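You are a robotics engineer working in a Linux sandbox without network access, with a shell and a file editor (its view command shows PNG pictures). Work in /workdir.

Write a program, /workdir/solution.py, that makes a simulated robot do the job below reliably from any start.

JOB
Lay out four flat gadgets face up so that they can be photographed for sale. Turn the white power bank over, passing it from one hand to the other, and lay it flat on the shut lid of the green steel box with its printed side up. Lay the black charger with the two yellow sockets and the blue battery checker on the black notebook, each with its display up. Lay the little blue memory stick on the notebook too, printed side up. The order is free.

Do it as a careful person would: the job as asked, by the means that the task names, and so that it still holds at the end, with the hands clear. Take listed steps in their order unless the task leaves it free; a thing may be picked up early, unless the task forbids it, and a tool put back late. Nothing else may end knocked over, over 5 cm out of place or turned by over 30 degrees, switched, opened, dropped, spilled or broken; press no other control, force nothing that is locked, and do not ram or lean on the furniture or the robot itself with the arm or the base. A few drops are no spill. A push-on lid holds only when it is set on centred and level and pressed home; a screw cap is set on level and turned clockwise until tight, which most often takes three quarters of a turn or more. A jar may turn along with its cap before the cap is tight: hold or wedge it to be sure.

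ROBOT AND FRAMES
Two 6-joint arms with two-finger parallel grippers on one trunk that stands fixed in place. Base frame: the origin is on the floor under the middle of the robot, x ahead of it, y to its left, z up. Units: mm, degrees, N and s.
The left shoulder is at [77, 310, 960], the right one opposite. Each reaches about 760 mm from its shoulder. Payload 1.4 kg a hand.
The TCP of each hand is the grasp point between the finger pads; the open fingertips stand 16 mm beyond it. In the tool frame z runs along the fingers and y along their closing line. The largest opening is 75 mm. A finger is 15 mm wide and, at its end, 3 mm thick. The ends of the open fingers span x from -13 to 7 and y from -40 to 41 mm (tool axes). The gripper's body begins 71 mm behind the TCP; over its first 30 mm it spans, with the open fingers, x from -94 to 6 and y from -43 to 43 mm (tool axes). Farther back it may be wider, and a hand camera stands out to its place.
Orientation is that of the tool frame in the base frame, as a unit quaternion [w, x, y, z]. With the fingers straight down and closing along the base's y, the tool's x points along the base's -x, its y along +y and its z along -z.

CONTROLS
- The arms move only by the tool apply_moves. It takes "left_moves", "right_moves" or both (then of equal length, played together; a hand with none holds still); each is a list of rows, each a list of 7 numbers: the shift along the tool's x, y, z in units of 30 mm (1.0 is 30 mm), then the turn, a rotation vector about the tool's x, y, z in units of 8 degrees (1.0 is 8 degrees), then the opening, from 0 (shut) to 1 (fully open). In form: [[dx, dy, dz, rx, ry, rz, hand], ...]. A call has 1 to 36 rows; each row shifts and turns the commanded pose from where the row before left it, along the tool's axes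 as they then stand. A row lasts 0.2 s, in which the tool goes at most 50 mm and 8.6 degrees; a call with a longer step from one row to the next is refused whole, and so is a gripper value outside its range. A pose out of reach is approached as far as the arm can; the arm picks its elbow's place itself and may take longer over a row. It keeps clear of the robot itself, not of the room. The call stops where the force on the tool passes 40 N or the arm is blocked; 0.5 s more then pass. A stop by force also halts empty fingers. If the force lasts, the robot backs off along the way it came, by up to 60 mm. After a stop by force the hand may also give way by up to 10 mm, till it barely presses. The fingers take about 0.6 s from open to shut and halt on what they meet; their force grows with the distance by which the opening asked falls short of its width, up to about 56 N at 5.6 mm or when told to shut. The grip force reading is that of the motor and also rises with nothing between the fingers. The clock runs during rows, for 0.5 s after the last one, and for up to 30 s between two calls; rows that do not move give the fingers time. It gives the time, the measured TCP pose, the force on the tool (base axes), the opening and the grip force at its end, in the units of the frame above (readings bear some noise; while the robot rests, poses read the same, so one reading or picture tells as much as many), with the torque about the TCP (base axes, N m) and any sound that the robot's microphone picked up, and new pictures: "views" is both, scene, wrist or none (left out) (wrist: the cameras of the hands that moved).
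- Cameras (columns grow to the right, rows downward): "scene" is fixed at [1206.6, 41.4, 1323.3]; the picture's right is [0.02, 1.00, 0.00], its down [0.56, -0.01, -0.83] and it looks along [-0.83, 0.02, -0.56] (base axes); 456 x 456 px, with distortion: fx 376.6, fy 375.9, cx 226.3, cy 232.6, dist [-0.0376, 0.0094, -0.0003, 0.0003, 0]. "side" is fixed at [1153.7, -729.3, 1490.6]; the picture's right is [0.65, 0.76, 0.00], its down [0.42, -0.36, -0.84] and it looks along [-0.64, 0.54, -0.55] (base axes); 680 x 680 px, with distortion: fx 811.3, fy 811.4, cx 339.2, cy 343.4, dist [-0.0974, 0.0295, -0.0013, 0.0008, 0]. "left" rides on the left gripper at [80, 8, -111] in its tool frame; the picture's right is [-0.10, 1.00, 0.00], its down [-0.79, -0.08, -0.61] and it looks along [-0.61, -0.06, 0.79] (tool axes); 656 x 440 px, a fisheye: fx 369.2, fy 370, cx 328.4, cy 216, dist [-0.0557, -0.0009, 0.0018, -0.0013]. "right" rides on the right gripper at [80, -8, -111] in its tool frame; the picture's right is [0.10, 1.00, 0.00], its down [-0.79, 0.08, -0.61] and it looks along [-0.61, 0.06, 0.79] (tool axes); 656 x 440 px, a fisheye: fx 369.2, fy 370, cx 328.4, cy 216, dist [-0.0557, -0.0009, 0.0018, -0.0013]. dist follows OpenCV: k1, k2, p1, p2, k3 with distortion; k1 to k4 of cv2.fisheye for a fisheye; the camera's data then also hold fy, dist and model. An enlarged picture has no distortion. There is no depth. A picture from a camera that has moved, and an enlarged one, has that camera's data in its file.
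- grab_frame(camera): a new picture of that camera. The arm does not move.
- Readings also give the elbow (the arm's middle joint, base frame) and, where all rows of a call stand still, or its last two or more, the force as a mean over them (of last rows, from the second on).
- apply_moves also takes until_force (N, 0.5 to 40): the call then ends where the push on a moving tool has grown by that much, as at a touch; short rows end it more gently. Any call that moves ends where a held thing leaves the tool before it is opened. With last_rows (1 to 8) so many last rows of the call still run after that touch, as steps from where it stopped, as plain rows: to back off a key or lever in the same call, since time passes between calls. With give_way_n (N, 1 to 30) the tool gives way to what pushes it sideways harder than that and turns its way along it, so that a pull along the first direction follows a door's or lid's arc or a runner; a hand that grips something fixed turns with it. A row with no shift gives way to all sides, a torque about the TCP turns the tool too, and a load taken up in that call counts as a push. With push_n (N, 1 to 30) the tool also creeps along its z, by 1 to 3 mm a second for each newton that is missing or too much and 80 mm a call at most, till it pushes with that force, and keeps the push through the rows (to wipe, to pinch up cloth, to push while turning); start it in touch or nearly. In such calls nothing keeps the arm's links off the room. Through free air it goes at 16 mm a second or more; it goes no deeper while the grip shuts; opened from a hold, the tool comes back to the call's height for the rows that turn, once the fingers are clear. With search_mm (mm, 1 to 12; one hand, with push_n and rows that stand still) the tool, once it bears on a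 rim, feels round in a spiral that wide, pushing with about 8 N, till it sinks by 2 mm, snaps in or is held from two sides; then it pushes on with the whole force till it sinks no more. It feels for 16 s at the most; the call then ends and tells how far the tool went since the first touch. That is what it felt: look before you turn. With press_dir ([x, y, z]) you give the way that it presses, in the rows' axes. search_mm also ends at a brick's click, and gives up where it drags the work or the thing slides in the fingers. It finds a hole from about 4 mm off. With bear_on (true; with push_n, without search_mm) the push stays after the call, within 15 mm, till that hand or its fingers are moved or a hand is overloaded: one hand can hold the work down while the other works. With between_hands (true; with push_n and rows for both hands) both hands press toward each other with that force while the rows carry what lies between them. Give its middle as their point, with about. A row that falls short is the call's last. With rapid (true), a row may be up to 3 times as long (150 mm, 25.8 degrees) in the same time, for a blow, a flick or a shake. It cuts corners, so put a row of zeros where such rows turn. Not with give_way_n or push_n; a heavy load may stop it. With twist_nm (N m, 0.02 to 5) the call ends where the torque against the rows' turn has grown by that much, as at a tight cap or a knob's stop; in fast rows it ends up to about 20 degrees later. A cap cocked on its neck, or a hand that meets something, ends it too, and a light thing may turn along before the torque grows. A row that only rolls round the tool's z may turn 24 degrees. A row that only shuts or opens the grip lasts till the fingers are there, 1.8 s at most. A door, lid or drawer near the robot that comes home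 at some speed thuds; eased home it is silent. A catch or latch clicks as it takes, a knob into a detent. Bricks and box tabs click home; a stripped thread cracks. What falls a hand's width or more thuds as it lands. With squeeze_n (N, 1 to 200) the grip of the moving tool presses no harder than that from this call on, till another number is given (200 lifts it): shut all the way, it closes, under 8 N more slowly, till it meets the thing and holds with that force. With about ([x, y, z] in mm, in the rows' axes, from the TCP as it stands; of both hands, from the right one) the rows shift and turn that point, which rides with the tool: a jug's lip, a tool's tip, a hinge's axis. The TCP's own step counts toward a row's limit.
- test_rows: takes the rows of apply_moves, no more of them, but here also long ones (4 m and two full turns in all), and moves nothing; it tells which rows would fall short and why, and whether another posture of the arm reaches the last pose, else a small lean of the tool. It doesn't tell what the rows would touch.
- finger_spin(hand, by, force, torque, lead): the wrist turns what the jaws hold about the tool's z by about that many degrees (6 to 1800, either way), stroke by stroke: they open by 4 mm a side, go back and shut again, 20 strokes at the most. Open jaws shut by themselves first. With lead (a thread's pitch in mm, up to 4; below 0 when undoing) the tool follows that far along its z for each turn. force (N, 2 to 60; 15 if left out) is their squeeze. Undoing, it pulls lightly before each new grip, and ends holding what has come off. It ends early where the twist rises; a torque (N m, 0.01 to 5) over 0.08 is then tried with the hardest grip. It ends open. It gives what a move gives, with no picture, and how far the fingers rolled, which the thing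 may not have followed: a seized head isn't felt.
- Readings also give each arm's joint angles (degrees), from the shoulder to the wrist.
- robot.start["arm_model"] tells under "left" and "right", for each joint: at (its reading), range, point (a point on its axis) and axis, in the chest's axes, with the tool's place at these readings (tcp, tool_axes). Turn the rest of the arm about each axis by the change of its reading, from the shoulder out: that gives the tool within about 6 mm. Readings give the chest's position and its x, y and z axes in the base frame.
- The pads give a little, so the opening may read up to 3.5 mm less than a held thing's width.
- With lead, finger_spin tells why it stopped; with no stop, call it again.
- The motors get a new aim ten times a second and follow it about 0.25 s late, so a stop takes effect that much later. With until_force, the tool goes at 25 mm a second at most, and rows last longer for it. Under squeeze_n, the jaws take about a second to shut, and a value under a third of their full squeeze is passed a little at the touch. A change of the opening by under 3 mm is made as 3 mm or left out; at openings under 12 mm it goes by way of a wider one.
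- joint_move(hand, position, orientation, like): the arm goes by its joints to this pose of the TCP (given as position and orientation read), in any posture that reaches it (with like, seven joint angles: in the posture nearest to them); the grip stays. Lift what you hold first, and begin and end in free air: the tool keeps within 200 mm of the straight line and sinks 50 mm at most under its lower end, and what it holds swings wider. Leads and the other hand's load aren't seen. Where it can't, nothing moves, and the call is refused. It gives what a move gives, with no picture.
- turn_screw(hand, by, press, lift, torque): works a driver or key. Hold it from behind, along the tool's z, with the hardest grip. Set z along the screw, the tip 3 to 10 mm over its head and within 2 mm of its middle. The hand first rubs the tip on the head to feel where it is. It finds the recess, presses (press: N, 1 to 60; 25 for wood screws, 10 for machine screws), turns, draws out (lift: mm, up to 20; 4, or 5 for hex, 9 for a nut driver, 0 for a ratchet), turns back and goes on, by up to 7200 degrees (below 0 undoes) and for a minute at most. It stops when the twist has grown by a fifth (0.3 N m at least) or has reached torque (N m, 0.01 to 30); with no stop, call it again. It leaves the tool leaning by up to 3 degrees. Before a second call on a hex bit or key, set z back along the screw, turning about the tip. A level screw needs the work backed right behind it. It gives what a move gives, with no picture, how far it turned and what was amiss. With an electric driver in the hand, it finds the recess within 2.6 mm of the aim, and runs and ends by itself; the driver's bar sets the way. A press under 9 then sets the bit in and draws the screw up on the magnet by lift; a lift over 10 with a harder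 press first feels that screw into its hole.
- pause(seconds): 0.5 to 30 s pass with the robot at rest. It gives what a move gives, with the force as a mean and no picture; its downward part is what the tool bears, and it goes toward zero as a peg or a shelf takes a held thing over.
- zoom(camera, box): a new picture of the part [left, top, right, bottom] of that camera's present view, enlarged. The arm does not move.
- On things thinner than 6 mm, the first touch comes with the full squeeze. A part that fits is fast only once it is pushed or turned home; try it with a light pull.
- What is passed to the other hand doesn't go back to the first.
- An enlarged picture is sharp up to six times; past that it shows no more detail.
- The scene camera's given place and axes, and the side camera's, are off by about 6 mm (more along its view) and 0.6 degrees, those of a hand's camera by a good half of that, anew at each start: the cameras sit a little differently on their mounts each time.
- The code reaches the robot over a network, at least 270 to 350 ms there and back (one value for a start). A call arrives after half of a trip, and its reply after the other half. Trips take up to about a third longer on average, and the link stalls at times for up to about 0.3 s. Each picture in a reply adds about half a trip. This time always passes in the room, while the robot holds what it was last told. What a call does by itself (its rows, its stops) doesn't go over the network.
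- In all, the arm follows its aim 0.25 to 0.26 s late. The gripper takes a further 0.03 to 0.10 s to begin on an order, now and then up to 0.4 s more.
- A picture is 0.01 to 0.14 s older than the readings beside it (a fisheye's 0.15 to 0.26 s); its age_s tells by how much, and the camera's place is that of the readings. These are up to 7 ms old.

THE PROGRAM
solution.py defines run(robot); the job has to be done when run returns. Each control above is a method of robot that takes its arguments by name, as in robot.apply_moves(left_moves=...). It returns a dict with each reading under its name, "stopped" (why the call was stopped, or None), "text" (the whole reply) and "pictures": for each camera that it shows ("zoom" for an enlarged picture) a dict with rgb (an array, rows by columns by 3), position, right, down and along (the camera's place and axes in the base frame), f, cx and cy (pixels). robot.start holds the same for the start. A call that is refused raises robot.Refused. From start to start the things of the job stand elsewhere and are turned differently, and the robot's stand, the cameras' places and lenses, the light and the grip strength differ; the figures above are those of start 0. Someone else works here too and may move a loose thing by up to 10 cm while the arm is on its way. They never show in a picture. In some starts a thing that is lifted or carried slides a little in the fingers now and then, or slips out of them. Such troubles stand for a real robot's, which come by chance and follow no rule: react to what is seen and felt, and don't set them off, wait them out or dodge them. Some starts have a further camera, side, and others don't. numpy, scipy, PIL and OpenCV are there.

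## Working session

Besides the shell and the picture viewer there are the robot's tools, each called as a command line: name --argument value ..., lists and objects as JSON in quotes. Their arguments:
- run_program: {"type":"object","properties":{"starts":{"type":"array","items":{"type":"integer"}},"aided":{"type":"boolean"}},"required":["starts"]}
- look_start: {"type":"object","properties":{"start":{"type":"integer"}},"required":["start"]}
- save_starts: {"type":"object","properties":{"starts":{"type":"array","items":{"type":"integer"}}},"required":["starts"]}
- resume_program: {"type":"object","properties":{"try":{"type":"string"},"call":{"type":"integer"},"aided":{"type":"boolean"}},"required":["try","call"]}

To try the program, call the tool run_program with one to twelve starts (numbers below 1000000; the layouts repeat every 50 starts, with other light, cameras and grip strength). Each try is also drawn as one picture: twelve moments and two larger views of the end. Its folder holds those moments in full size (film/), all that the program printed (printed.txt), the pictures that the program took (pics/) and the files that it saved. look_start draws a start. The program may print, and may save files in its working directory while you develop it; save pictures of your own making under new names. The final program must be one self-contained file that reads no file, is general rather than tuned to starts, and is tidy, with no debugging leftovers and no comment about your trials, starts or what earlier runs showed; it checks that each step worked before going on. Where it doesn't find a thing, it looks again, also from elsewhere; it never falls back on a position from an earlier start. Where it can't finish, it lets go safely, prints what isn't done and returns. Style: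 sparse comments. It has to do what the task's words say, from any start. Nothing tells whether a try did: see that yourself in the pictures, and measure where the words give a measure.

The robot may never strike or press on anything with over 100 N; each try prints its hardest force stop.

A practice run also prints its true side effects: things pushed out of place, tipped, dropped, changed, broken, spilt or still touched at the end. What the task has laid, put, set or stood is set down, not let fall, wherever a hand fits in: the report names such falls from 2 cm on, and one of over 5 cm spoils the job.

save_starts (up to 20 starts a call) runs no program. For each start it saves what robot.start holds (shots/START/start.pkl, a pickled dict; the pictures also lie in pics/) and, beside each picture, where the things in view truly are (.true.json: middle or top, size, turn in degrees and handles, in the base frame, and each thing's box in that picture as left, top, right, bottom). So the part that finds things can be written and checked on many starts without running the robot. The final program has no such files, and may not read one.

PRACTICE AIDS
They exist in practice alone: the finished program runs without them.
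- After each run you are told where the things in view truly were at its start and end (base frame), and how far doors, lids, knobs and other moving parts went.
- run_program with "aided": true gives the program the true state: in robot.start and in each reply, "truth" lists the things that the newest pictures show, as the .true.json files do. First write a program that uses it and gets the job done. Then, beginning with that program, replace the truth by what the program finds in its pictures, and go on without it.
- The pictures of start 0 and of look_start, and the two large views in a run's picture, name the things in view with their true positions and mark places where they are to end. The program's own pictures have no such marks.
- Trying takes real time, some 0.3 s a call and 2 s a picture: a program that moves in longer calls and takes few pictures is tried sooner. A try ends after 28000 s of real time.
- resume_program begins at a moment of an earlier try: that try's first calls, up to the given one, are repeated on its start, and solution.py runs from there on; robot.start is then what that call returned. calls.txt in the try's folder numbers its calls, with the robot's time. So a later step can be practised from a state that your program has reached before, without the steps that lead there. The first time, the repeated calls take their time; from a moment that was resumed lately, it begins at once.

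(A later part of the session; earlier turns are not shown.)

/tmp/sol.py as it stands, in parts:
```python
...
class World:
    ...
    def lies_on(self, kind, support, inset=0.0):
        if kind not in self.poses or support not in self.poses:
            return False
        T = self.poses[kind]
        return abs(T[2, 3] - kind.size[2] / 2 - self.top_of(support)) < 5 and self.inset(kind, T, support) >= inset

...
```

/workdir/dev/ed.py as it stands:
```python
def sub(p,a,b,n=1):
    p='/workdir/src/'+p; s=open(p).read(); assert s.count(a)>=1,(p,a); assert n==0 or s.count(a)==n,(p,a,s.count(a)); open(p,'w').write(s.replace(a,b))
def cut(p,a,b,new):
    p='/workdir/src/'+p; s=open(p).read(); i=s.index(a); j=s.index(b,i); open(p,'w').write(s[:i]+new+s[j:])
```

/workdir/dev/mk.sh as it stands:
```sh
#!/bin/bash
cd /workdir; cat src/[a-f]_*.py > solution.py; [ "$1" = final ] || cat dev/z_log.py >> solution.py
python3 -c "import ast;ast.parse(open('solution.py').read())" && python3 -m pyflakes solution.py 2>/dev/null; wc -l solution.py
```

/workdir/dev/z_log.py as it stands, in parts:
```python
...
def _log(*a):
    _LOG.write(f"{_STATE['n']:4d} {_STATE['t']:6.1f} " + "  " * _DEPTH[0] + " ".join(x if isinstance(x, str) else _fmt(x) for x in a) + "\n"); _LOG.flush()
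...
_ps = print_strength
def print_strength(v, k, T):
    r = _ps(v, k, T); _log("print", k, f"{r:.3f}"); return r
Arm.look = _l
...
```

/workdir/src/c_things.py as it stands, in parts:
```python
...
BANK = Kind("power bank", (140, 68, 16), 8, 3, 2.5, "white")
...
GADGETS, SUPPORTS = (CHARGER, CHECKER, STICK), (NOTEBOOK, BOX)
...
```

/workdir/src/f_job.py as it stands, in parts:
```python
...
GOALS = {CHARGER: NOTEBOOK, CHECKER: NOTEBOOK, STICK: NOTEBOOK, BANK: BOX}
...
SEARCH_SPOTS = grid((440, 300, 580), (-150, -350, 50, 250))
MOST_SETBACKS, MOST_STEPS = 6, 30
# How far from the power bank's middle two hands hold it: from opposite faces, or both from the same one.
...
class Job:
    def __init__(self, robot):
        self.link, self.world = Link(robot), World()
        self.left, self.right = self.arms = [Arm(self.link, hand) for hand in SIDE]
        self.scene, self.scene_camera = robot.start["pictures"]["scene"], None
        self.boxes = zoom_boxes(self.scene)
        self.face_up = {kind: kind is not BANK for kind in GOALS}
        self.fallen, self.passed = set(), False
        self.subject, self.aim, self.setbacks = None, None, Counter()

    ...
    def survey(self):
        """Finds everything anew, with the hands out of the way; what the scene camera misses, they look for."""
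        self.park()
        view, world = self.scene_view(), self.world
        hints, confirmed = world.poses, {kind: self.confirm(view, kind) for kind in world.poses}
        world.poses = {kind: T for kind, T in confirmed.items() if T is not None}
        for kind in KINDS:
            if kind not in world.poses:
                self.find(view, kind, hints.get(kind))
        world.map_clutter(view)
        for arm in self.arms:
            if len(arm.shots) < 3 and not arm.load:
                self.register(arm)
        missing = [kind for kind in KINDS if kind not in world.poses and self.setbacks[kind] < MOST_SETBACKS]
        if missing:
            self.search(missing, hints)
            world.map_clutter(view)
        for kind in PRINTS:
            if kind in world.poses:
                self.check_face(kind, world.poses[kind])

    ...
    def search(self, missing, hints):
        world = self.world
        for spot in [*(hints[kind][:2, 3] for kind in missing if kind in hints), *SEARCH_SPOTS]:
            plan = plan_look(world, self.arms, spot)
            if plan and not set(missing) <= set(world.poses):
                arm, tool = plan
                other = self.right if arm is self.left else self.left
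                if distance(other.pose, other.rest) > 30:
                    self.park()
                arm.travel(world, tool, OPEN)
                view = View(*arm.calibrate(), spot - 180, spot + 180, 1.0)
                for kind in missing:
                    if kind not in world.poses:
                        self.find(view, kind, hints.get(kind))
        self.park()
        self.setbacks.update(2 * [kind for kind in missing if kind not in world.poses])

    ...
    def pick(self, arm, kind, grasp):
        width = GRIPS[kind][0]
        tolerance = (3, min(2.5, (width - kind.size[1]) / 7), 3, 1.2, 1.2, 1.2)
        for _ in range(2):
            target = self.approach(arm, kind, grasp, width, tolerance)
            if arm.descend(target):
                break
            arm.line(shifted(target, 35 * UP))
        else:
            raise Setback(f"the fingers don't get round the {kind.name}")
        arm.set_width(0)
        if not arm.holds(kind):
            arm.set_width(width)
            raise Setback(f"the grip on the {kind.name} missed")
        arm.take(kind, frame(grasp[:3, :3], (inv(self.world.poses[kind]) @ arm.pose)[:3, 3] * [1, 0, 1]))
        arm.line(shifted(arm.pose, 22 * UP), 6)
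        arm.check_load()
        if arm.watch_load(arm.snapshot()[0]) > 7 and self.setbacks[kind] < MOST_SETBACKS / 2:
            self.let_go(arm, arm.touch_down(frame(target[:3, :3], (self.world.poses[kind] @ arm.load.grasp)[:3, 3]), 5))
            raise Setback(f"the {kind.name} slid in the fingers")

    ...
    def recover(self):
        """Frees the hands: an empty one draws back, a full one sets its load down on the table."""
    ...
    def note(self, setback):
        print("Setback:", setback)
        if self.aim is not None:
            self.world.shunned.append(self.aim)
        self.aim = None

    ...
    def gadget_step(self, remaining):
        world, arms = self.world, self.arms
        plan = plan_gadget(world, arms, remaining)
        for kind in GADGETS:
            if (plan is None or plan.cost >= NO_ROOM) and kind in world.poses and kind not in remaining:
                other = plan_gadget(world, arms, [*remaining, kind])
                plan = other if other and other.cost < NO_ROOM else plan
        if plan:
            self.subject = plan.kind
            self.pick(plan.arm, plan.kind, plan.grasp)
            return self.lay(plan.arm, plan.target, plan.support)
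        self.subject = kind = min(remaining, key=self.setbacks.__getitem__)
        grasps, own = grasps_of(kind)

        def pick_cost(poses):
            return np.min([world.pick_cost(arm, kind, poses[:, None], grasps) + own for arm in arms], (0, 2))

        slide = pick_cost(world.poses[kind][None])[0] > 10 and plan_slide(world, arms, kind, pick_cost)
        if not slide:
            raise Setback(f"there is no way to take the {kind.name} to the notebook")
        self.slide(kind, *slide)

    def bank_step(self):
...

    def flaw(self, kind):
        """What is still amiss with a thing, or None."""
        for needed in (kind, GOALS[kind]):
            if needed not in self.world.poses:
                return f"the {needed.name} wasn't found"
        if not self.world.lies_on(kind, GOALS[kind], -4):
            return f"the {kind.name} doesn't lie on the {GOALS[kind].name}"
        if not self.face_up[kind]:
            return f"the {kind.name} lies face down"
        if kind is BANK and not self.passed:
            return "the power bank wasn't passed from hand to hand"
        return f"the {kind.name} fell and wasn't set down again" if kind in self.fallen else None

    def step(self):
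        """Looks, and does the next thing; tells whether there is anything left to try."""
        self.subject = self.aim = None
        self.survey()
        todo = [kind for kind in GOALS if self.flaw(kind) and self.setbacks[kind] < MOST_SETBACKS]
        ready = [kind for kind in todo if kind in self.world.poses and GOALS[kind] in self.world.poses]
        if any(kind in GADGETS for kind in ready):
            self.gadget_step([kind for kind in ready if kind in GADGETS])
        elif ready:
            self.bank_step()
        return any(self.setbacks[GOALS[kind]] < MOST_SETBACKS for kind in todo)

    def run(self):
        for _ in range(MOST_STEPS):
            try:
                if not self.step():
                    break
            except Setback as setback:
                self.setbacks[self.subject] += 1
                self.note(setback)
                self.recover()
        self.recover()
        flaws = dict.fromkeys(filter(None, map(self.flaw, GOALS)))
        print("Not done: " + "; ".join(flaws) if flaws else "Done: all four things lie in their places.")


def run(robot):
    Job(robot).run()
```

```bash
cd /workdir/dev && python3 - <<'E'
from ed import *
sub('f_job.py','MOST_SETBACKS, MOST_STEPS = 6, 30','MOST_TRIES, MOST_STEPS = 9, 36')
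sub('f_job.py','self.subject, self.aim, self.setbacks = None, None, Counter()','self.subject, self.aim, self.tries = None, None, Counter()')
sub('f_job.py','self.setbacks[kind] < MOST_SETBACKS]\n        if missing','self.tries[kind] < MOST_TRIES]\n        if missing')
sub('f_job.py','self.setbacks.update(2 * [','self.tries.update(3 * [')
sub('f_job.py','self.setbacks[kind] < MOST_SETBACKS / 2','self.tries[kind] < MOST_TRIES / 2')
sub('f_job.py','key=self.setbacks.__getitem__','key=self.tries.__getitem__')
cut('f_job.py','    def flaw','def run(robot)','''    def flaw(self, kind):
        """What is still amiss with a thing's place, or None."""
        for needed in (kind, GOALS[kind]):
            if needed not in self.world.poses:
                return f"the {needed.name} wasn't found"
        if not self.world.lies_on(kind, GOALS[kind], -4):
            return f"the {kind.name} doesn't lie on the {GOALS[kind].name}"
        if kind is BANK and not (self.passed and self.face_up[kind]):
            return "the power bank isn't turned over from hand to hand"
        return f"the {kind.name} fell and wasn't set down again" if kind in self.fallen else None

    def step(self):
        """Looks, and does the next thing; tells whether there is anything left to try."""
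        self.subject = self.aim = None
        self.survey()
        todo = [kind for kind in GOALS if self.flaw(kind) and self.tries[kind] < MOST_TRIES]
        ready = [kind for kind in todo if kind in self.world.poses and GOALS[kind] in self.world.poses]
        if any(kind in GADGETS for kind in ready):
            self.gadget_step([kind for kind in ready if kind in GADGETS])
        elif ready:
            self.bank_step()
        return any(self.tries[GOALS[kind]] < MOST_TRIES for kind in todo)

    def run(self):
        for _ in range(MOST_STEPS):
            try:
                if not self.step():
                    break
            except Setback as setback:
                self.note(setback)
                self.recover()
            self.tries[self.subject] += 1
        self.recover()
        flaws = [*filter(None, map(self.flaw, GOALS)), *(f"the {k.name} lies face down" for k in GOALS if not self.face_up[k])]
        print("Not done: " + "; ".join(dict.fromkeys(flaws)) if flaws else "Done: all four things lie in their places.")


''')
s=open('z_log.py').read()
s=s.replace('''def print_strength(v, k, T):
    r = _ps(v, k, T); _log("print", k, f"{r:.3f}"); return r''','''def print_strength(v, seen, k, T):
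    r = _ps(v, seen, k, T); _log("print", k, str(r[1]), f"{r[0]:.3f}"); return r''')
open('z_log.py','w').write(s)
E
grep -n setbacks ../src/*.py; ./mk.sh
```

```text
1842 solution.py
```

run_program --starts '[156,151,158,160,161,162,163,164,165,166,167,168]'

```text
start 156: the program ran to its end; ended at 333 s after 242 calls; force stops 0; side effects: none; picture: runs/018_start156/film.png
truly, at the start (base frame, mm): power bank middle [429.0, 92.0, 728.0], turned 87.0 degrees; battery box lid middle [419.0, 248.0, 792.0], turned to -0.0 degrees (shut 0.0, open 105.0); black dual charger middle [367.0, -241.0, 736.0], turned -58.0 degrees; notebook middle [576.0, -83.0, 726.0], turned -7.0 degrees; blue battery checker middle [345.0, -81.0, 729.0], turned 19.0 degrees; usb stick middle [478.0, -392.0, 724.0], turned -24.0 degrees; dual charger start key middle [382.0, -276.0, 753.0], slid to -0.0 (shut 0.0, open 2.0); dual charger store key middle [374.0, -281.0, 753.0], slid to -0.0 (shut 0.0, open 2.0); dual charger current roller middle [399.0, -266.0, 751.0], turned to -0.0 degrees (shut 0.0, open 360.0); dual charger left socket middle [334.0, -244.0, 734.0], slid to -0.0 (shut 0.0, open 0.0); dual charger right socket middle [349.0, -268.0, 734.0], slid to -0.0 (shut 0.0, open 0.0); dual charger power inlet middle [402.0, -242.0, 734.0], slid to -0.0 (shut 0.0, open 0.0); battery checker socket middle [353.0, -104.0, 729.0], slid to -0.0 (shut 0.0, open 0.0); mug middle [585.0, 510.0, 767.0], turned 30.0 degrees; water bottle middle [585.0, 630.0, 826.0], turned -90.0 degrees; steel parts dish middle [605.0, -285.0, 741.0], turned -90.0 degrees
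truly, at the end (base frame, mm): power bank middle [414.0, 254.0, 801.0], turned -91.0 degrees; battery box lid middle [419.0, 248.0, 792.0], turned to -0.0 degrees (shut 0.0, open 105.0); black dual charger middle [590.0, -31.0, 749.0], turned -7.0 degrees; notebook middle [576.0, -83.0, 726.0], turned -7.0 degrees; blue battery checker middle [584.0, -130.0, 742.0], turned -97.0 degrees; usb stick middle [524.0, -129.0, 737.0], turned 83.0 degrees; battery box catch middle [420.0, 167.0, 799.0], turned to 0.0 degrees (shut 0.0, open 90.0); green steel battery box middle [420.0, 244.0, 757.0], turned 0.0 degrees; kitchen scale middle [380.0, -550.0, 729.0], turned -90.0 degrees; kitchen scale tare button middle [294.0, -605.0, 739.0], slid to -0.0 (shut 0.0, open 2.0); blue flight battery middle [601.0, 278.0, 733.0], turned 3.0 degrees; sponge middle [585.0, 400.0, 736.0]; battery checker socket middle [560.0, -127.0, 742.0], slid to -0.0 (shut 0.0, open 0.0); green flight battery middle [601.0, 212.0, 733.0], turned -2.0 degrees; steel parts dish middle [605.0, -285.0, 741.0], turned -90.0 degrees
truly, parts that move: battery box lid turns from 0 (shut) to 105 (open) degrees: -0 at the start, -0 to -0 on the way, -0 at the end; dual charger start key slides from 0 (shut) to 2 (open) mm: -0 at the start, -0 to -0 on the way, -0 at the end; dual charger store key slides from 0 (shut) to 2 (open) mm: -0 at the start, -0 to -0 on the way, -0 at the end; dual charger current roller turns from 0 (shut) to 360 (open) degrees: -0 at the start, -0 to -0 on the way, -0 at the end; dual charger left socket slides from 0 (shut) to 0 (open) mm: -0 at the start, -0 to -0 on the way, -0 at the end; dual charger right socket slides from 0 (shut) to 0 (open) mm: -0 at the start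, -0 to -0 on the way, -0 at the end; dual charger power inlet slides from 0 (shut) to 0 (open) mm: -0 at the start, -0 to 0.3 on the way, -0 at the end; battery checker socket slides from 0 (shut) to 0 (open) mm: -0 at the start, -0 to 0.3 on the way, -0 at the end
Setback: the right arm was stopped: stopped in row 5 (right hand): the held thing left the tool; the commanded pose is now the measured one
Setback: the right arm was stopped: stopped in row 13 (right hand): the held thing left the tool; the commanded pose is now the measured one
Setback: the right hand can't get at the power bank
Setback: the right hand can't get at the power bank
Setback: the right hand can't get at the power bank
Setback: the right hand can't get at the power bank
Setback: the right hand can't get at the power bank
Setback: the right hand can't get at the power bank
Not done: the power bank isn't turned over from hand to hand; the power bank lies face down
calls 242 t 304

start 151: the program ran to its end; ended at 232 s after 146 calls; force stops 0; side effects: none; picture: runs/018_start151/film.png
truly, at the start (base frame, mm): power bank middle [429.0, 142.0, 728.0], turned 87.0 degrees; battery box lid middle [419.0, 298.0, 792.0], turned to -0.0 degrees (shut 0.0, open 105.0); black dual charger middle [366.0, -285.0, 736.0], turned 40.0 degrees; notebook middle [660.0, -8.0, 726.0], turned -105.0 degrees; blue battery checker middle [298.0, 55.0, 729.0], turned 121.0 degrees; usb stick middle [390.0, -96.0, 724.0], turned 104.0 degrees; battery box catch middle [420.0, 217.0, 799.0], turned to 0.0 degrees (shut 0.0, open 90.0); battery checker socket middle [319.0, 67.0, 729.0], slid to -0.0 (shut 0.0, open 0.0); green steel battery box middle [420.0, 294.0, 757.0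], turned 0.0 degrees; dual charger current roller middle [386.0, -250.0, 751.0], turned to -0.0 degrees (shut 0.0, open 360.0); dual charger power inlet middle [362.0, -250.0, 734.0], slid to -0.0 (shut 0.0, open 0.0); dual charger start key middle [399.0, -265.0, 753.0], slid to -0.0 (shut 0.0, open 2.0); dual charger store key middle [405.0, -272.0, 753.0], slid to -0.0 (shut 0.0, open 2.0); purple flight battery middle [601.0, 132.0, 733.0], turned -4.0 degrees; dual charger right socket middle [395.0, -299.0, 734.0], slid to -0.0 (shut 0.0, open 0.0); orange flight battery middle [601.0, 198.0, 733.0], turned 1.0 degrees
truly, at the end (base frame, mm): power bank middle [415.0, 299.0, 801.0], turned -89.0 degrees; battery box lid middle [419.0, 298.0, 792.0], turned to -0.0 degrees (shut 0.0, open 105.0); black dual charger middle [647.0, -47.0, 749.0], turned -15.0 degrees; notebook middle [660.0, -8.0, 726.0], turned -105.0 degrees; blue battery checker middle [622.0, 29.0, 742.0], turned 166.0 degrees; usb stick middle [571.0, -24.0, 737.0], turned 75.0 degrees; battery box catch middle [420.0, 217.0, 799.0], turned to 0.0 degrees (shut 0.0, open 90.0); green steel battery box middle [420.0, 294.0, 757.0], turned 0.0 degrees; kitchen scale middle [380.0, -500.0, 729.0], turned -90.0 degrees; kitchen scale tare button middle [294.0, -555.0, 739.0], slid to -0.0 (shut 0.0, open 2.0); blue flight battery middle [601.0, 329.0, 733.0], turned 3.0 degrees; green flight battery middle [601.0, 263.0, 733.0], turned -2.0 degrees; orange flight battery middle [601.0, 198.0, 733.0], turned 1.0 degrees
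truly, parts that move: battery box lid turns from 0 (shut) to 105 (open) degrees: -0 at the start, -0 to -0 on the way, -0 at the end; battery box catch turns from 0 (shut) to 90 (open) degrees: 0 at the start, 0 to 0 on the way, 0 at the end; battery checker socket slides from 0 (shut) to 0 (open) mm: -0 at the start, -0 to 0.3 on the way, -0 at the end; dual charger current roller turns from 0 (shut) to 360 (open) degrees: -0 at the start, -0 to -0 on the way, -0 at the end; dual charger power inlet slides from 0 (shut) to 0 (open) mm: -0 at the start, -0 to -0 on the way, -0 at the end; dual charger start key slides from 0 (shut) to 2 (open) mm: -0 at the start, -0 to -0 on the way, -0 at the end; dual charger store key slides from 0 (shut) to 2 (open) mm: -0 at the start, -0 to -0 on the way, -0 at the end; dual charger right socket slides from 0 (shut) to 0 (open) mm: -0 at the start, -0 to -0 on the way, -0 at the end
Setback: the power bank was moved
Done: all four things lie in their places.
calls 146 t 227

start 158: the program ran to its end; ended at 296 s after 176 calls; force stops 0; side effects: none; picture: runs/018_start158/film.png
truly, at the start (base frame, mm): power bank middle [429.0, 42.0, 728.0], turned 87.0 degrees; battery box lid middle [419.0, 198.0, 792.0], turned to -0.0 degrees (shut 0.0, open 105.0); black dual charger middle [332.0, -327.0, 736.0], turned -90.0 degrees; notebook middle [657.0, -121.0, 726.0], turned -74.0 degrees; blue battery checker middle [326.0, -34.0, 729.0], turned 8.0 degrees; usb stick middle [416.0, -419.0, 724.0], turned -8.0 degrees; lid middle [585.0, 580.0, 930.0], turned -90.0 degrees; mug middle [585.0, 460.0, 767.0], turned 30.0 degrees; dual charger left socket middle [302.0, -313.0, 734.0],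 slid to -0.0 (shut 0.0, open 0.0); water bottle middle [585.0, 580.0, 826.0], turned -90.0 degrees; dual charger start key middle [326.0, -365.0, 753.0], slid to -0.0 (shut 0.0, open 2.0); dual charger store key middle [317.0, -365.0, 753.0], slid to -0.0 (shut 0.0, open 2.0); dual charger current roller middle [346.0, -365.0, 751.0], turned to -0.0 degrees (shut 0.0, open 360.0); dual charger right socket middle [302.0, -341.0, 734.0], slid to -0.0 (shut 0.0, open 0.0); dual charger power inlet middle [361.0, -347.0, 734.0], slid to -0.0 (shut 0.0, open 0.0); battery checker socket middle [329.0, -58.0, 729.0], slid to -0.0 (shut 0.0, open 0.0)
truly, at the end (base frame, mm): power bank middle [414.0, 206.0, 801.0], turned -90.0 degrees; battery box lid middle [419.0, 198.0, 792.0], turned to -0.0 degrees (shut 0.0, open 105.0); black dual charger middle [627.0, -168.0, 749.0], turned 16.0 degrees; notebook middle [657.0, -121.0, 726.0], turned -74.0 degrees; blue battery checker middle [672.0, -84.0, 742.0], turned -166.0 degrees; usb stick middle [592.0, -101.0, 737.0], turned 16.0 degrees; battery box catch middle [420.0, 117.0, 799.0], turned to 0.0 degrees (shut 0.0, open 90.0); green steel battery box middle [420.0, 194.0, 757.0], turned 0.0 degrees; kitchen scale middle [380.0, -600.0, 729.0], turned -90.0 degrees; sponge middle [585.0, 350.0, 736.0]; kitchen scale tare button middle [294.0, -655.0, 739.0], slid to -0.0 (shut 0.0, open 2.0); mug middle [585.0, 460.0, 767.0], turned 30.0 degrees; blue flight battery middle [601.0, 228.0, 733.0], turned 3.0 degrees; steel parts dish middle [605.0, -335.0, 741.0], turned -90.0 degrees; green flight battery middle [601.0, 162.0, 733.0], turned -2.0 degrees
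truly, parts that move: battery box lid turns from 0 (shut) to 105 (open) degrees: -0 at the start, -0 to -0 on the way, -0 at the end; dual charger left socket slides from 0 (shut) to 0 (open) mm: -0 at the start, -0 to 0.3 on the way, -0 at the end; dual charger start key slides from 0 (shut) to 2 (open) mm: -0 at the start, -0 to -0 on the way, -0 at the end; dual charger store key slides from 0 (shut) to 2 (open) mm: -0 at the start, -0 to -0 on the way, -0 at the end; dual charger current roller turns from 0 (shut) to 360 (open) degrees: -0 at the start, -0 to -0 on the way, -0 at the end; dual charger right socket slides from 0 (shut) to 0 (open) mm: -0 at the start, -0 to -0 on the way, -0 at the end; dual charger power inlet slides from 0 (shut) to 0 (open) mm: -0 at the start, -0 to -0 on the way, -0 at the end; battery checker socket slides from 0 (shut) to 0 (open) mm: -0 at the start, -0 to 0.3 on the way, -0 at the end
Done: all four things lie in their places.
calls 176 t 291

start 160: the program ran to its end; ended at 527 s after 324 calls; force stops 0; side effects: none; picture: runs/018_start160/film.png
truly, at the start (base frame, mm): power bank middle [379.0, 142.0, 728.0], turned 87.0 degrees; battery box lid middle [369.0, 298.0, 792.0], turned to -0.0 degrees (shut 0.0, open 105.0); black dual charger middle [251.0, -269.0, 736.0], turned 171.0 degrees; notebook middle [485.0, -13.0, 726.0], turned -96.0 degrees; blue battery checker middle [249.0, -127.0, 729.0], turned -90.0 degrees; usb stick middle [378.0, -289.0, 724.0], turned 4.0 degrees; battery box catch middle [370.0, 217.0, 799.0], turned to 0.0 degrees (shut 0.0, open 90.0); dual charger left socket middle [270.0, -242.0, 734.0], slid to -0.0 (shut 0.0, open 0.0); dual charger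 right socket middle [242.0, -238.0, 734.0], slid to -0.0 (shut 0.0, open 0.0); green steel battery box middle [370.0, 294.0, 757.0], turned 0.0 degrees; dual charger store key middle [216.0, -248.0, 753.0], slid to -0.0 (shut 0.0, open 2.0); battery checker socket middle [224.0, -127.0, 729.0], slid to -0.0 (shut 0.0, open 0.0); dual charger start key middle [214.0, -258.0, 753.0], slid to -0.0 (shut 0.0, open 2.0); dual charger current roller middle [211.0, -277.0, 751.0], turned to -0.0 degrees (shut 0.0, open 360.0); purple flight battery middle [551.0, 132.0, 733.0], turned -4.0 degrees; orange flight battery middle [551.0, 198.0, 733.0], turned 1.0 degrees
truly, at the end (base frame, mm): power bank middle [371.0, 303.0, 801.0], turned -88.0 degrees; battery box lid middle [369.0, 298.0, 792.0], turned to -0.0 degrees (shut 0.0, open 105.0); black dual charger middle [428.0, -18.0, 749.0], turned -96.0 degrees; notebook middle [485.0, -13.0, 726.0], turned -96.0 degrees; blue battery checker middle [524.0, 1.0, 742.0], turned -6.0 degrees; usb stick middle [505.0, -72.0, 737.0], turned -6.0 degrees; battery box catch middle [370.0, 217.0, 799.0], turned to 0.0 degrees (shut 0.0, open 90.0); green steel battery box middle [370.0, 294.0, 757.0], turned 0.0 degrees; kitchen scale middle [330.0, -500.0, 729.0], turned -90.0 degrees; kitchen scale tare button middle [244.0, -555.0, 739.0], slid to -0.0 (shut 0.0, open 2.0); dual charger store key middle [409.0, -55.0, 766.0], slid to -0.0 (shut 0.0, open 2.0); dual charger start key middle [419.0, -56.0, 766.0], slid to -0.0 (shut 0.0, open 2.0); dual charger current roller middle [438.0, -57.0, 764.0], turned to -0.0 degrees (shut 0.0, open 360.0); dual charger right socket middle [397.0, -29.0, 747.0], slid to -0.0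 (shut 0.0, open 0.0); blue flight battery middle [551.0, 328.0, 733.0], turned 3.0 degrees; green flight battery middle [551.0, 262.0, 733.0], turned -2.0 degrees
truly, parts that move: battery box lid turns from 0 (shut) to 105 (open) degrees: -0 at the start, -0 to -0 on the way, -0 at the end; battery box catch turns from 0 (shut) to 90 (open) degrees: 0 at the start, 0 to 0 on the way, 0 at the end; dual charger left socket slides from 0 (shut) to 0 (open) mm: -0 at the start, -0 to -0 on the way, -0 at the end; dual charger right socket slides from 0 (shut) to 0 (open) mm: -0 at the start, -0 to -0 on the way, -0 at the end; dual charger store key slides from 0 (shut) to 2 (open) mm: -0 at the start, -0 to -0 on the way, -0 at the end; battery checker socket slides from 0 (shut) to 0 (open) mm: -0 at the start, -0 to 0.3 on the way, -0 at the end; dual charger start key slides from 0 (shut) to 2 (open) mm: -0 at the start, -0 to -0 on the way, -0 at the end; dual charger current roller turns from 0 (shut) to 360 (open) degrees: -0 at the start, -0 to -0 on the way, -0 at the end
Setback: the right hand doesn't settle over the power bank
Done: all four things lie in their places.
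calls 324 t 522

start 161: the program ran to its end; ended at 390 s after 237 calls; force stops 0; side effects: none; picture: runs/018_start161/film.png
truly, at the start (base frame, mm): power bank middle [431.0, 155.0, 728.0], turned 75.0 degrees; battery box lid middle [419.0, 298.0, 792.0], turned to -0.0 degrees (shut 0.0, open 105.0); black dual charger middle [307.0, -224.0, 736.0], turned -167.0 degrees; notebook middle [601.0, -19.0, 726.0], turned 8.0 degrees; blue battery checker middle [346.0, 92.0, 729.0], turned -119.0 degrees; usb stick middle [428.0, -307.0, 724.0], turned -124.0 degrees; battery box catch middle [420.0, 217.0, 799.0], turned to 0.0 degrees (shut 0.0, open 90.0); battery checker socket middle [325.0, 104.0, 729.0], slid to -0.0 (shut 0.0, open 0.0); dual charger left socket middle [314.0, -192.0, 734.0], slid to -0.0 (shut 0.0, open 0.0); dual charger store key middle [267.0, -218.0, 753.0], slid to -0.0 (shut 0.0, open 2.0); dual charger right socket middle [287.0, -199.0, 734.0], slid to -0.0 (shut 0.0, open 0.0); dual charger start key middle [269.0, -228.0, 753.0], slid to -0.0 (shut 0.0, open 2.0); dual charger current roller middle [273.0, -246.0, 751.0], turned to -0.0 degrees (shut 0.0, open 360.0); green steel battery box middle [420.0, 294.0, 757.0], turned 0.0 degrees; dual charger power inlet middle [295.0, -257.0, 734.0], slid to -0.0 (shut 0.0, open 0.0); purple flight battery middle [601.0, 132.0, 733.0], turned -4.0 degrees
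truly, at the end (base frame, mm): power bank middle [413.0, 305.0, 801.0], turned -90.0 degrees; battery box lid middle [419.0, 298.0, 792.0], turned to -0.0 degrees (shut 0.0, open 105.0); black dual charger middle [599.0, -45.0, 749.0], turned -172.0 degrees; notebook middle [601.0, -19.0, 726.0], turned 8.0 degrees; blue battery checker middle [586.0, 35.0, 742.0], turned -173.0 degrees; usb stick middle [597.0, -103.0, 737.0], turned -171.0 degrees; battery box catch middle [420.0, 217.0, 799.0], turned to 0.0 degrees (shut 0.0, open 90.0); green steel battery box middle [420.0, 294.0, 757.0], turned 0.0 degrees; kitchen scale middle [380.0, -500.0, 729.0], turned -90.0 degrees; kitchen scale tare button middle [294.0, -555.0, 739.0], slid to -0.0 (shut 0.0, open 2.0); green flight battery middle [601.0, 262.0, 733.0], turned -2.0 degrees; blue flight battery middle [601.0, 328.0, 733.0], turned 3.0 degrees; orange flight battery middle [601.0, 198.0, 733.0], turned 1.0 degrees
truly, parts that move: battery box lid turns from 0 (shut) to 105 (open) degrees: -0 at the start, -0 to -0 on the way, -0 at the end; battery box catch turns from 0 (shut) to 90 (open) degrees: 0 at the start, 0 to 0 on the way, 0 at the end; battery checker socket slides from 0 (shut) to 0 (open) mm: -0 at the start, -0 to 0.3 on the way, -0 at the end; dual charger left socket slides from 0 (shut) to 0 (open) mm: -0 at the start, -0 to 0.3 on the way, -0 at the end; dual charger store key slides from 0 (shut) to 2 (open) mm: -0 at the start, -0 to -0 on the way, -0 at the end; dual charger right socket slides from 0 (shut) to 0 (open) mm: -0 at the start, -0 to 0.3 on the way, -0 at the end; dual charger start key slides from 0 (shut) to 2 (open) mm: -0 at the start, -0 to -0 on the way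, -0 at the end; dual charger current roller turns from 0 (shut) to 360 (open) degrees: -0 at the start, -0 to -0 on the way, -0 at the end
Setback: the charger doesn't come down flat
Done: all four things lie in their places.
calls 237 t 385

start 162: the program ran to its end; ended at 224 s after 142 calls; force stops 0; side effects: none; picture: runs/018_start162/film.png
truly, at the start (base frame, mm): power bank middle [389.0, 52.0, 728.0], turned 72.0 degrees; battery box lid middle [369.0, 198.0, 792.0], turned to -0.0 degrees (shut 0.0, open 105.0); black dual charger middle [263.0, -273.0, 736.0], turned 142.0 degrees; notebook middle [514.0, -122.0, 726.0], turned -70.0 degrees; blue battery checker middle [306.0, 5.0, 729.0], turned 158.0 degrees; usb stick middle [386.0, -262.0, 724.0], turned -178.0 degrees; battery box catch middle [370.0, 117.0, 799.0], turned to 0.0 degrees (shut 0.0, open 90.0); green steel battery box middle [370.0, 194.0, 757.0], turned 0.0 degrees; battery checker socket middle [316.0, 28.0, 729.0], slid to -0.0 (shut 0.0, open 0.0); dual charger store key middle [242.0, -238.0, 753.0], slid to -0.0 (shut 0.0, open 2.0); dual charger start key middle [236.0, -246.0, 753.0], slid to -0.0 (shut 0.0, open 2.0); green flight battery middle [551.0, 162.0, 733.0], turned -2.0 degrees; orange flight battery middle [551.0, 98.0, 733.0], turned 1.0 degrees; dual charger left socket middle [292.0, -258.0, 734.0], slid to -0.0 (shut 0.0, open 0.0); dual charger current roller middle [224.0, -261.0, 751.0], turned to -0.0 degrees (shut 0.0, open 360.0); dual charger right socket middle [270.0, -241.0, 734.0], slid to -0.0 (shut 0.0, open 0.0)
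truly, at the end (base frame, mm): power bank middle [368.0, 207.0, 801.0], turned -89.0 degrees; battery box lid middle [369.0, 198.0, 792.0], turned to -0.0 degrees (shut 0.0, open 105.0); black dual charger middle [529.0, -117.0, 749.0], turned 109.0 degrees; notebook middle [514.0, -122.0, 726.0], turned -70.0 degrees; blue battery checker middle [440.0, -127.0, 742.0], turned 110.0 degrees; usb stick middle [475.0, -192.0, 737.0], turned -160.0 degrees; battery box catch middle [370.0, 117.0, 799.0], turned to 0.0 degrees (shut 0.0, open 90.0); green steel battery box middle [370.0, 194.0, 757.0], turned 0.0 degrees; battery checker socket middle [463.0, -119.0, 742.0], slid to -0.0 (shut 0.0, open 0.0); sponge middle [535.0, 350.0, 736.0]; dual charger power inlet middle [495.0, -108.0, 747.0], slid to -0.0 (shut 0.0, open 0.0); mug middle [535.0, 460.0, 767.0], turned 30.0 degrees; blue flight battery middle [551.0, 228.0, 733.0], turned 3.0 degrees; kitchen scale middle [330.0, -600.0, 729.0], turned -90.0 degrees; dual charger current roller middle [503.0, -86.0, 764.0], turned to -0.0 degrees (shut 0.0, open 360.0); steel parts dish middle [555.0, -335.0, 741.0], turned -90.0 degrees
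truly, parts that move: battery box lid turns from 0 (shut) to 105 (open) degrees: -0 at the start, -0 to -0 on the way, -0 at the end; battery box catch turns from 0 (shut) to 90 (open) degrees: 0 at the start, 0 to 0 on the way, 0 at the end; battery checker socket slides from 0 (shut) to 0 (open) mm: -0 at the start, -0 to -0 on the way, -0 at the end; dual charger store key slides from 0 (shut) to 2 (open) mm: -0 at the start, -0 to -0 on the way, -0 at the end; dual charger start key slides from 0 (shut) to 2 (open) mm: -0 at the start, -0 to -0 on the way, -0 at the end; dual charger left socket slides from 0 (shut) to 0 (open) mm: -0 at the start, -0 to 0.3 on the way, -0 at the end; dual charger current roller turns from 0 (shut) to 360 (open) degrees: -0 at the start, -0 to -0 on the way, -0 at the end; dual charger right socket slides from 0 (shut) to 0 (open) mm: -0 at the start, -0 to 0.3 on the way, -0 at the end
Done: all four things lie in their places.
calls 142 t 220

start 163: the program ran to its end; ended at 276 s after 171 calls; force stops 0; side effects: none; picture: runs/018_start163/film.png
truly, at the start (base frame, mm): power bank middle [429.0, 142.0, 728.0], turned 87.0 degrees; battery box lid middle [419.0, 298.0, 792.0], turned to -0.0 degrees (shut 0.0, open 105.0); black dual charger middle [309.0, -210.0, 736.0], turned -109.0 degrees; notebook middle [600.0, -61.0, 726.0], turned 90.0 degrees; blue battery checker middle [445.0, 68.0, 729.0], turned 175.0 degrees; usb stick middle [444.0, -275.0, 724.0], turned -146.0 degrees; dual charger current roller middle [310.0, -251.0, 751.0], turned to -0.0 degrees (shut 0.0, open 360.0); dual charger start key middle [291.0, -244.0, 753.0], slid to -0.0 (shut 0.0, open 2.0); dual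 charger store key middle [282.0, -241.0, 753.0], slid to -0.0 (shut 0.0, open 2.0); dual charger left socket middle [286.0, -187.0, 734.0], slid to -0.0 (shut 0.0, open 0.0); dual charger power inlet middle [330.0, -238.0, 734.0], slid to -0.0 (shut 0.0, open 0.0); dual charger right socket middle [277.0, -213.0, 734.0], slid to -0.0 (shut 0.0, open 0.0); battery box catch middle [420.0, 217.0, 799.0], turned to 0.0 degrees (shut 0.0, open 90.0); green steel battery box middle [420.0, 294.0, 757.0], turned 0.0 degrees; steel parts dish middle [605.0, -235.0, 741.0], turned -90.0 degrees; kitchen scale middle [380.0, -500.0, 729.0], turned -90.0 degrees
truly, at the end (base frame, mm): power bank middle [413.0, 305.0, 801.0], turned -90.0 degrees; battery box lid middle [419.0, 298.0, 792.0], turned to -0.0 degrees (shut 0.0, open 105.0); black dual charger middle [636.0, -83.0, 749.0], turned -180.0 degrees; notebook middle [600.0, -61.0, 726.0], turned 90.0 degrees; blue battery checker middle [535.0, -74.0, 742.0], turned -90.0 degrees; usb stick middle [550.0, -11.0, 737.0], turned -180.0 degrees; battery box catch middle [420.0, 217.0, 799.0], turned to 0.0 degrees (shut 0.0, open 90.0); green steel battery box middle [420.0, 294.0, 757.0], turned 0.0 degrees; kitchen scale middle [380.0, -500.0, 729.0], turned -90.0 degrees; kitchen scale tare button middle [294.0, -555.0, 739.0], slid to -0.0 (shut 0.0, open 2.0); battery checker socket middle [511.0, -73.0, 742.0], slid to -0.0 (shut 0.0, open 0.0); blue flight battery middle [601.0, 328.0, 733.0], turned 3.0 degrees; green flight battery middle [601.0, 262.0, 733.0], turned -2.0 degrees
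truly, parts that move: battery box lid turns from 0 (shut) to 105 (open) degrees: -0 at the start, -0 to -0 on the way, -0 at the end; dual charger current roller turns from 0 (shut) to 360 (open) degrees: -0 at the start, -0 to -0 on the way, -0 at the end; dual charger start key slides from 0 (shut) to 2 (open) mm: -0 at the start, -0 to -0 on the way, -0 at the end; dual charger store key slides from 0 (shut) to 2 (open) mm: -0 at the start, -0 to -0 on the way, -0 at the end; dual charger left socket slides from 0 (shut) to 0 (open) mm: -0 at the start, -0 to -0 on the way, -0 at the end; dual charger power inlet slides from 0 (shut) to 0 (open) mm: -0 at the start, -0 to 0.3 on the way, -0 at the end; dual charger right socket slides from 0 (shut) to 0 (open) mm: -0 at the start, -0 to 0.3 on the way, -0 at the end; battery box catch turns from 0 (shut) to 90 (open) degrees: 0 at the start, 0 to 0 on the way, 0 at the end
Done: all four things lie in their places.
calls 171 t 271

start 164: the program ran to its end; ended at 244 s after 153 calls; force stops 0; side effects: none; picture: runs/018_start164/film.png
truly, at the start (base frame, mm): power bank middle [429.0, 92.0, 728.0], turned 87.0 degrees; battery box lid middle [419.0, 248.0, 792.0], turned to -0.0 degrees (shut 0.0, open 105.0); black dual charger middle [335.0, -170.0, 736.0], turned 141.0 degrees; notebook middle [540.0, -120.0, 726.0], turned -90.0 degrees; blue battery checker middle [341.0, 21.0, 729.0], turned -117.0 degrees; usb stick middle [373.0, -320.0, 724.0], turned -176.0 degrees; battery box catch middle [420.0, 167.0, 799.0], turned to 0.0 degrees (shut 0.0, open 90.0); dual charger start key middle [309.0, -142.0, 753.0], slid to -0.0 (shut 0.0, open 2.0); dual charger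 current roller middle [297.0, -157.0, 751.0], turned to -0.0 degrees (shut 0.0, open 360.0); dual charger store key middle [315.0, -135.0, 753.0], slid to -0.0 (shut 0.0, open 2.0); dual charger right socket middle [343.0, -138.0, 734.0], slid to -0.0 (shut 0.0, open 0.0); dual charger left socket middle [365.0, -156.0, 734.0], slid to -0.0 (shut 0.0, open 0.0); battery checker socket middle [319.0, 32.0, 729.0], slid to -0.0 (shut 0.0, open 0.0); green steel battery box middle [420.0, 244.0, 757.0], turned 0.0 degrees; purple flight battery middle [601.0, 82.0, 733.0], turned -4.0 degrees; orange flight battery middle [601.0, 148.0, 733.0], turned 1.0 degrees
truly, at the end (base frame, mm): power bank middle [420.0, 254.0, 801.0], turned -88.0 degrees; battery box lid middle [419.0, 248.0, 792.0], turned to -0.0 degrees (shut 0.0, open 105.0); black dual charger middle [559.0, -121.0, 749.0], turned 90.0 degrees; notebook middle [540.0, -120.0, 726.0], turned -90.0 degrees; blue battery checker middle [472.0, -143.0, 742.0], turned 90.0 degrees; usb stick middle [479.0, -77.0, 737.0], turned -180.0 degrees; battery box catch middle [420.0, 167.0, 799.0], turned to 0.0 degrees (shut 0.0, open 90.0); green steel battery box middle [420.0, 244.0, 757.0], turned 0.0 degrees; kitchen scale middle [380.0, -550.0, 729.0], turned -90.0 degrees; kitchen scale tare button middle [294.0, -605.0, 739.0], slid to -0.0 (shut 0.0, open 2.0); battery checker socket middle [497.0, -144.0, 742.0], slid to -0.0 (shut 0.0, open 0.0); dual charger power inlet middle [530.0, -101.0, 747.0], slid to -0.0 (shut 0.0, open 0.0); blue flight battery middle [601.0, 279.0, 733.0], turned 3.0 degrees; dual charger current roller middle [546.0, -83.0, 764.0], turned to -0.0 degrees (shut 0.0, open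 360.0); sponge middle [585.0, 400.0, 736.0]; green flight battery middle [601.0, 213.0, 733.0], turned -2.0 degrees
truly, parts that move: battery box lid turns from 0 (shut) to 105 (open) degrees: -0 at the start, -0 to -0 on the way, -0 at the end; battery box catch turns from 0 (shut) to 90 (open) degrees: 0 at the start, 0 to 0 on the way, 0 at the end; dual charger start key slides from 0 (shut) to 2 (open) mm: -0 at the start, -0 to -0 on the way, -0 at the end; dual charger current roller turns from 0 (shut) to 360 (open) degrees: -0 at the start, -0 to -0 on the way, -0 at the end; dual charger store key slides from 0 (shut) to 2 (open) mm: -0 at the start, -0 to -0 on the way, -0 at the end; dual charger right socket slides from 0 (shut) to 0 (open) mm: -0 at the start, -0 to 0.3 on the way, -0 at the end; dual charger left socket slides from 0 (shut) to 0 (open) mm: -0 at the start, -0 to 0.3 on the way, -0 at the end; battery checker socket slides from 0 (shut) to 0 (open) mm: -0 at the start, -0 to 0.3 on the way, -0 at the end
Done: all four things lie in their places.
calls 153 t 239

start 165: the program ran to its end; ended at 337 s after 205 calls; force stops 0; side effects: none; picture: runs/018_start165/film.png
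truly, at the start (base frame, mm): power bank middle [374.0, 153.0, 737.0], turned 84.0 degrees; battery box lid middle [369.0, 298.0, 792.0], turned to -0.0 degrees (shut 0.0, open 105.0); black dual charger middle [242.0, -207.0, 736.0], turned 87.0 degrees; notebook middle [586.0, -55.0, 726.0], turned 92.0 degrees; blue battery checker middle [292.0, 103.0, 729.0], turned 180.0 degrees; usb stick middle [356.0, -195.0, 724.0], turned 7.0 degrees; battery box catch middle [370.0, 217.0, 799.0], turned to 0.0 degrees (shut 0.0, open 90.0); battery checker socket middle [292.0, 127.0, 729.0], slid to -0.0 (shut 0.0, open 0.0); green steel battery box middle [370.0, 294.0, 757.0], turned 0.0 degrees; dual charger store key middle [259.0, -170.0, 753.0], slid to -0.0 (shut 0.0, open 2.0); dual charger start key middle [249.0, -169.0, 753.0], slid to -0.0 (shut 0.0, open 2.0); purple flight battery middle [551.0, 132.0, 733.0], turned -4.0 degrees; orange flight battery middle [551.0, 198.0, 733.0], turned 1.0 degrees; dual charger current roller middle [230.0, -168.0, 751.0], turned to -0.0 degrees (shut 0.0, open 360.0); dual charger right socket middle [272.0, -195.0, 734.0], slid to -0.0 (shut 0.0, open 0.0); green flight battery middle [551.0, 262.0, 733.0], turned -2.0 degrees
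truly, at the end (base frame, mm): power bank middle [374.0, 307.0, 801.0], turned -90.0 degrees; battery box lid middle [369.0, 298.0, 792.0], turned to -0.0 degrees (shut 0.0, open 105.0); black dual charger middle [619.0, -73.0, 749.0], turned 2.0 degrees; notebook middle [586.0, -54.0, 726.0], turned 92.0 degrees; blue battery checker middle [519.0, -73.0, 742.0], turned 92.0 degrees; usb stick middle [523.0, -6.0, 737.0], turned 2.0 degrees; battery box catch middle [370.0, 217.0, 799.0], turned to 0.0 degrees (shut 0.0, open 90.0); green steel battery box middle [370.0, 294.0, 757.0], turned 0.0 degrees; kitchen scale middle [330.0, -500.0, 729.0], turned -90.0 degrees; kitchen scale tare button middle [244.0, -555.0, 739.0], slid to -0.0 (shut 0.0, open 2.0); blue flight battery middle [551.0, 328.0, 733.0], turned 3.0 degrees; green flight battery middle [551.0, 262.0, 733.0], turned -2.0 degrees; orange flight battery middle [551.0, 198.0, 733.0], turned 1.0 degrees; steel parts dish middle [555.0, -235.0, 741.0], turned -90.0 degrees; sponge middle [535.0, 450.0, 736.0]; purple flight battery middle [551.0, 132.0, 733.0], turned -4.0 degrees
truly, parts that move: battery box lid turns from 0 (shut) to 105 (open) degrees: -0 at the start, -0 to -0 on the way, -0 at the end; battery box catch turns from 0 (shut) to 90 (open) degrees: 0 at the start, 0 to 0 on the way, 0 at the end; battery checker socket slides from 0 (shut) to 0 (open) mm: -0 at the start, -0 to -0 on the way, -0 at the end; dual charger store key slides from 0 (shut) to 2 (open) mm: -0 at the start, -0 to -0 on the way, -0 at the end; dual charger start key slides from 0 (shut) to 2 (open) mm: -0 at the start, -0 to -0 on the way, -0 at the end; dual charger current roller turns from 0 (shut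) to 360 (open) degrees: -0 at the start, -0 to -0 on the way, -0 at the end; dual charger right socket slides from 0 (shut) to 0 (open) mm: -0 at the start, -0 to 0.3 on the way, -0 at the end; dual charger left socket slides from 0 (shut) to 0 (open) mm: -0 at the start, -0 to 0.3 on the way, -0 at the end
Setback: the left hand's grip on the power bank missed
Done: all four things lie in their places.
calls 205 t 333

start 166: the program ran to its end; ended at 231 s after 147 calls; force stops 0; side effects: none; picture: runs/018_start166/film.png
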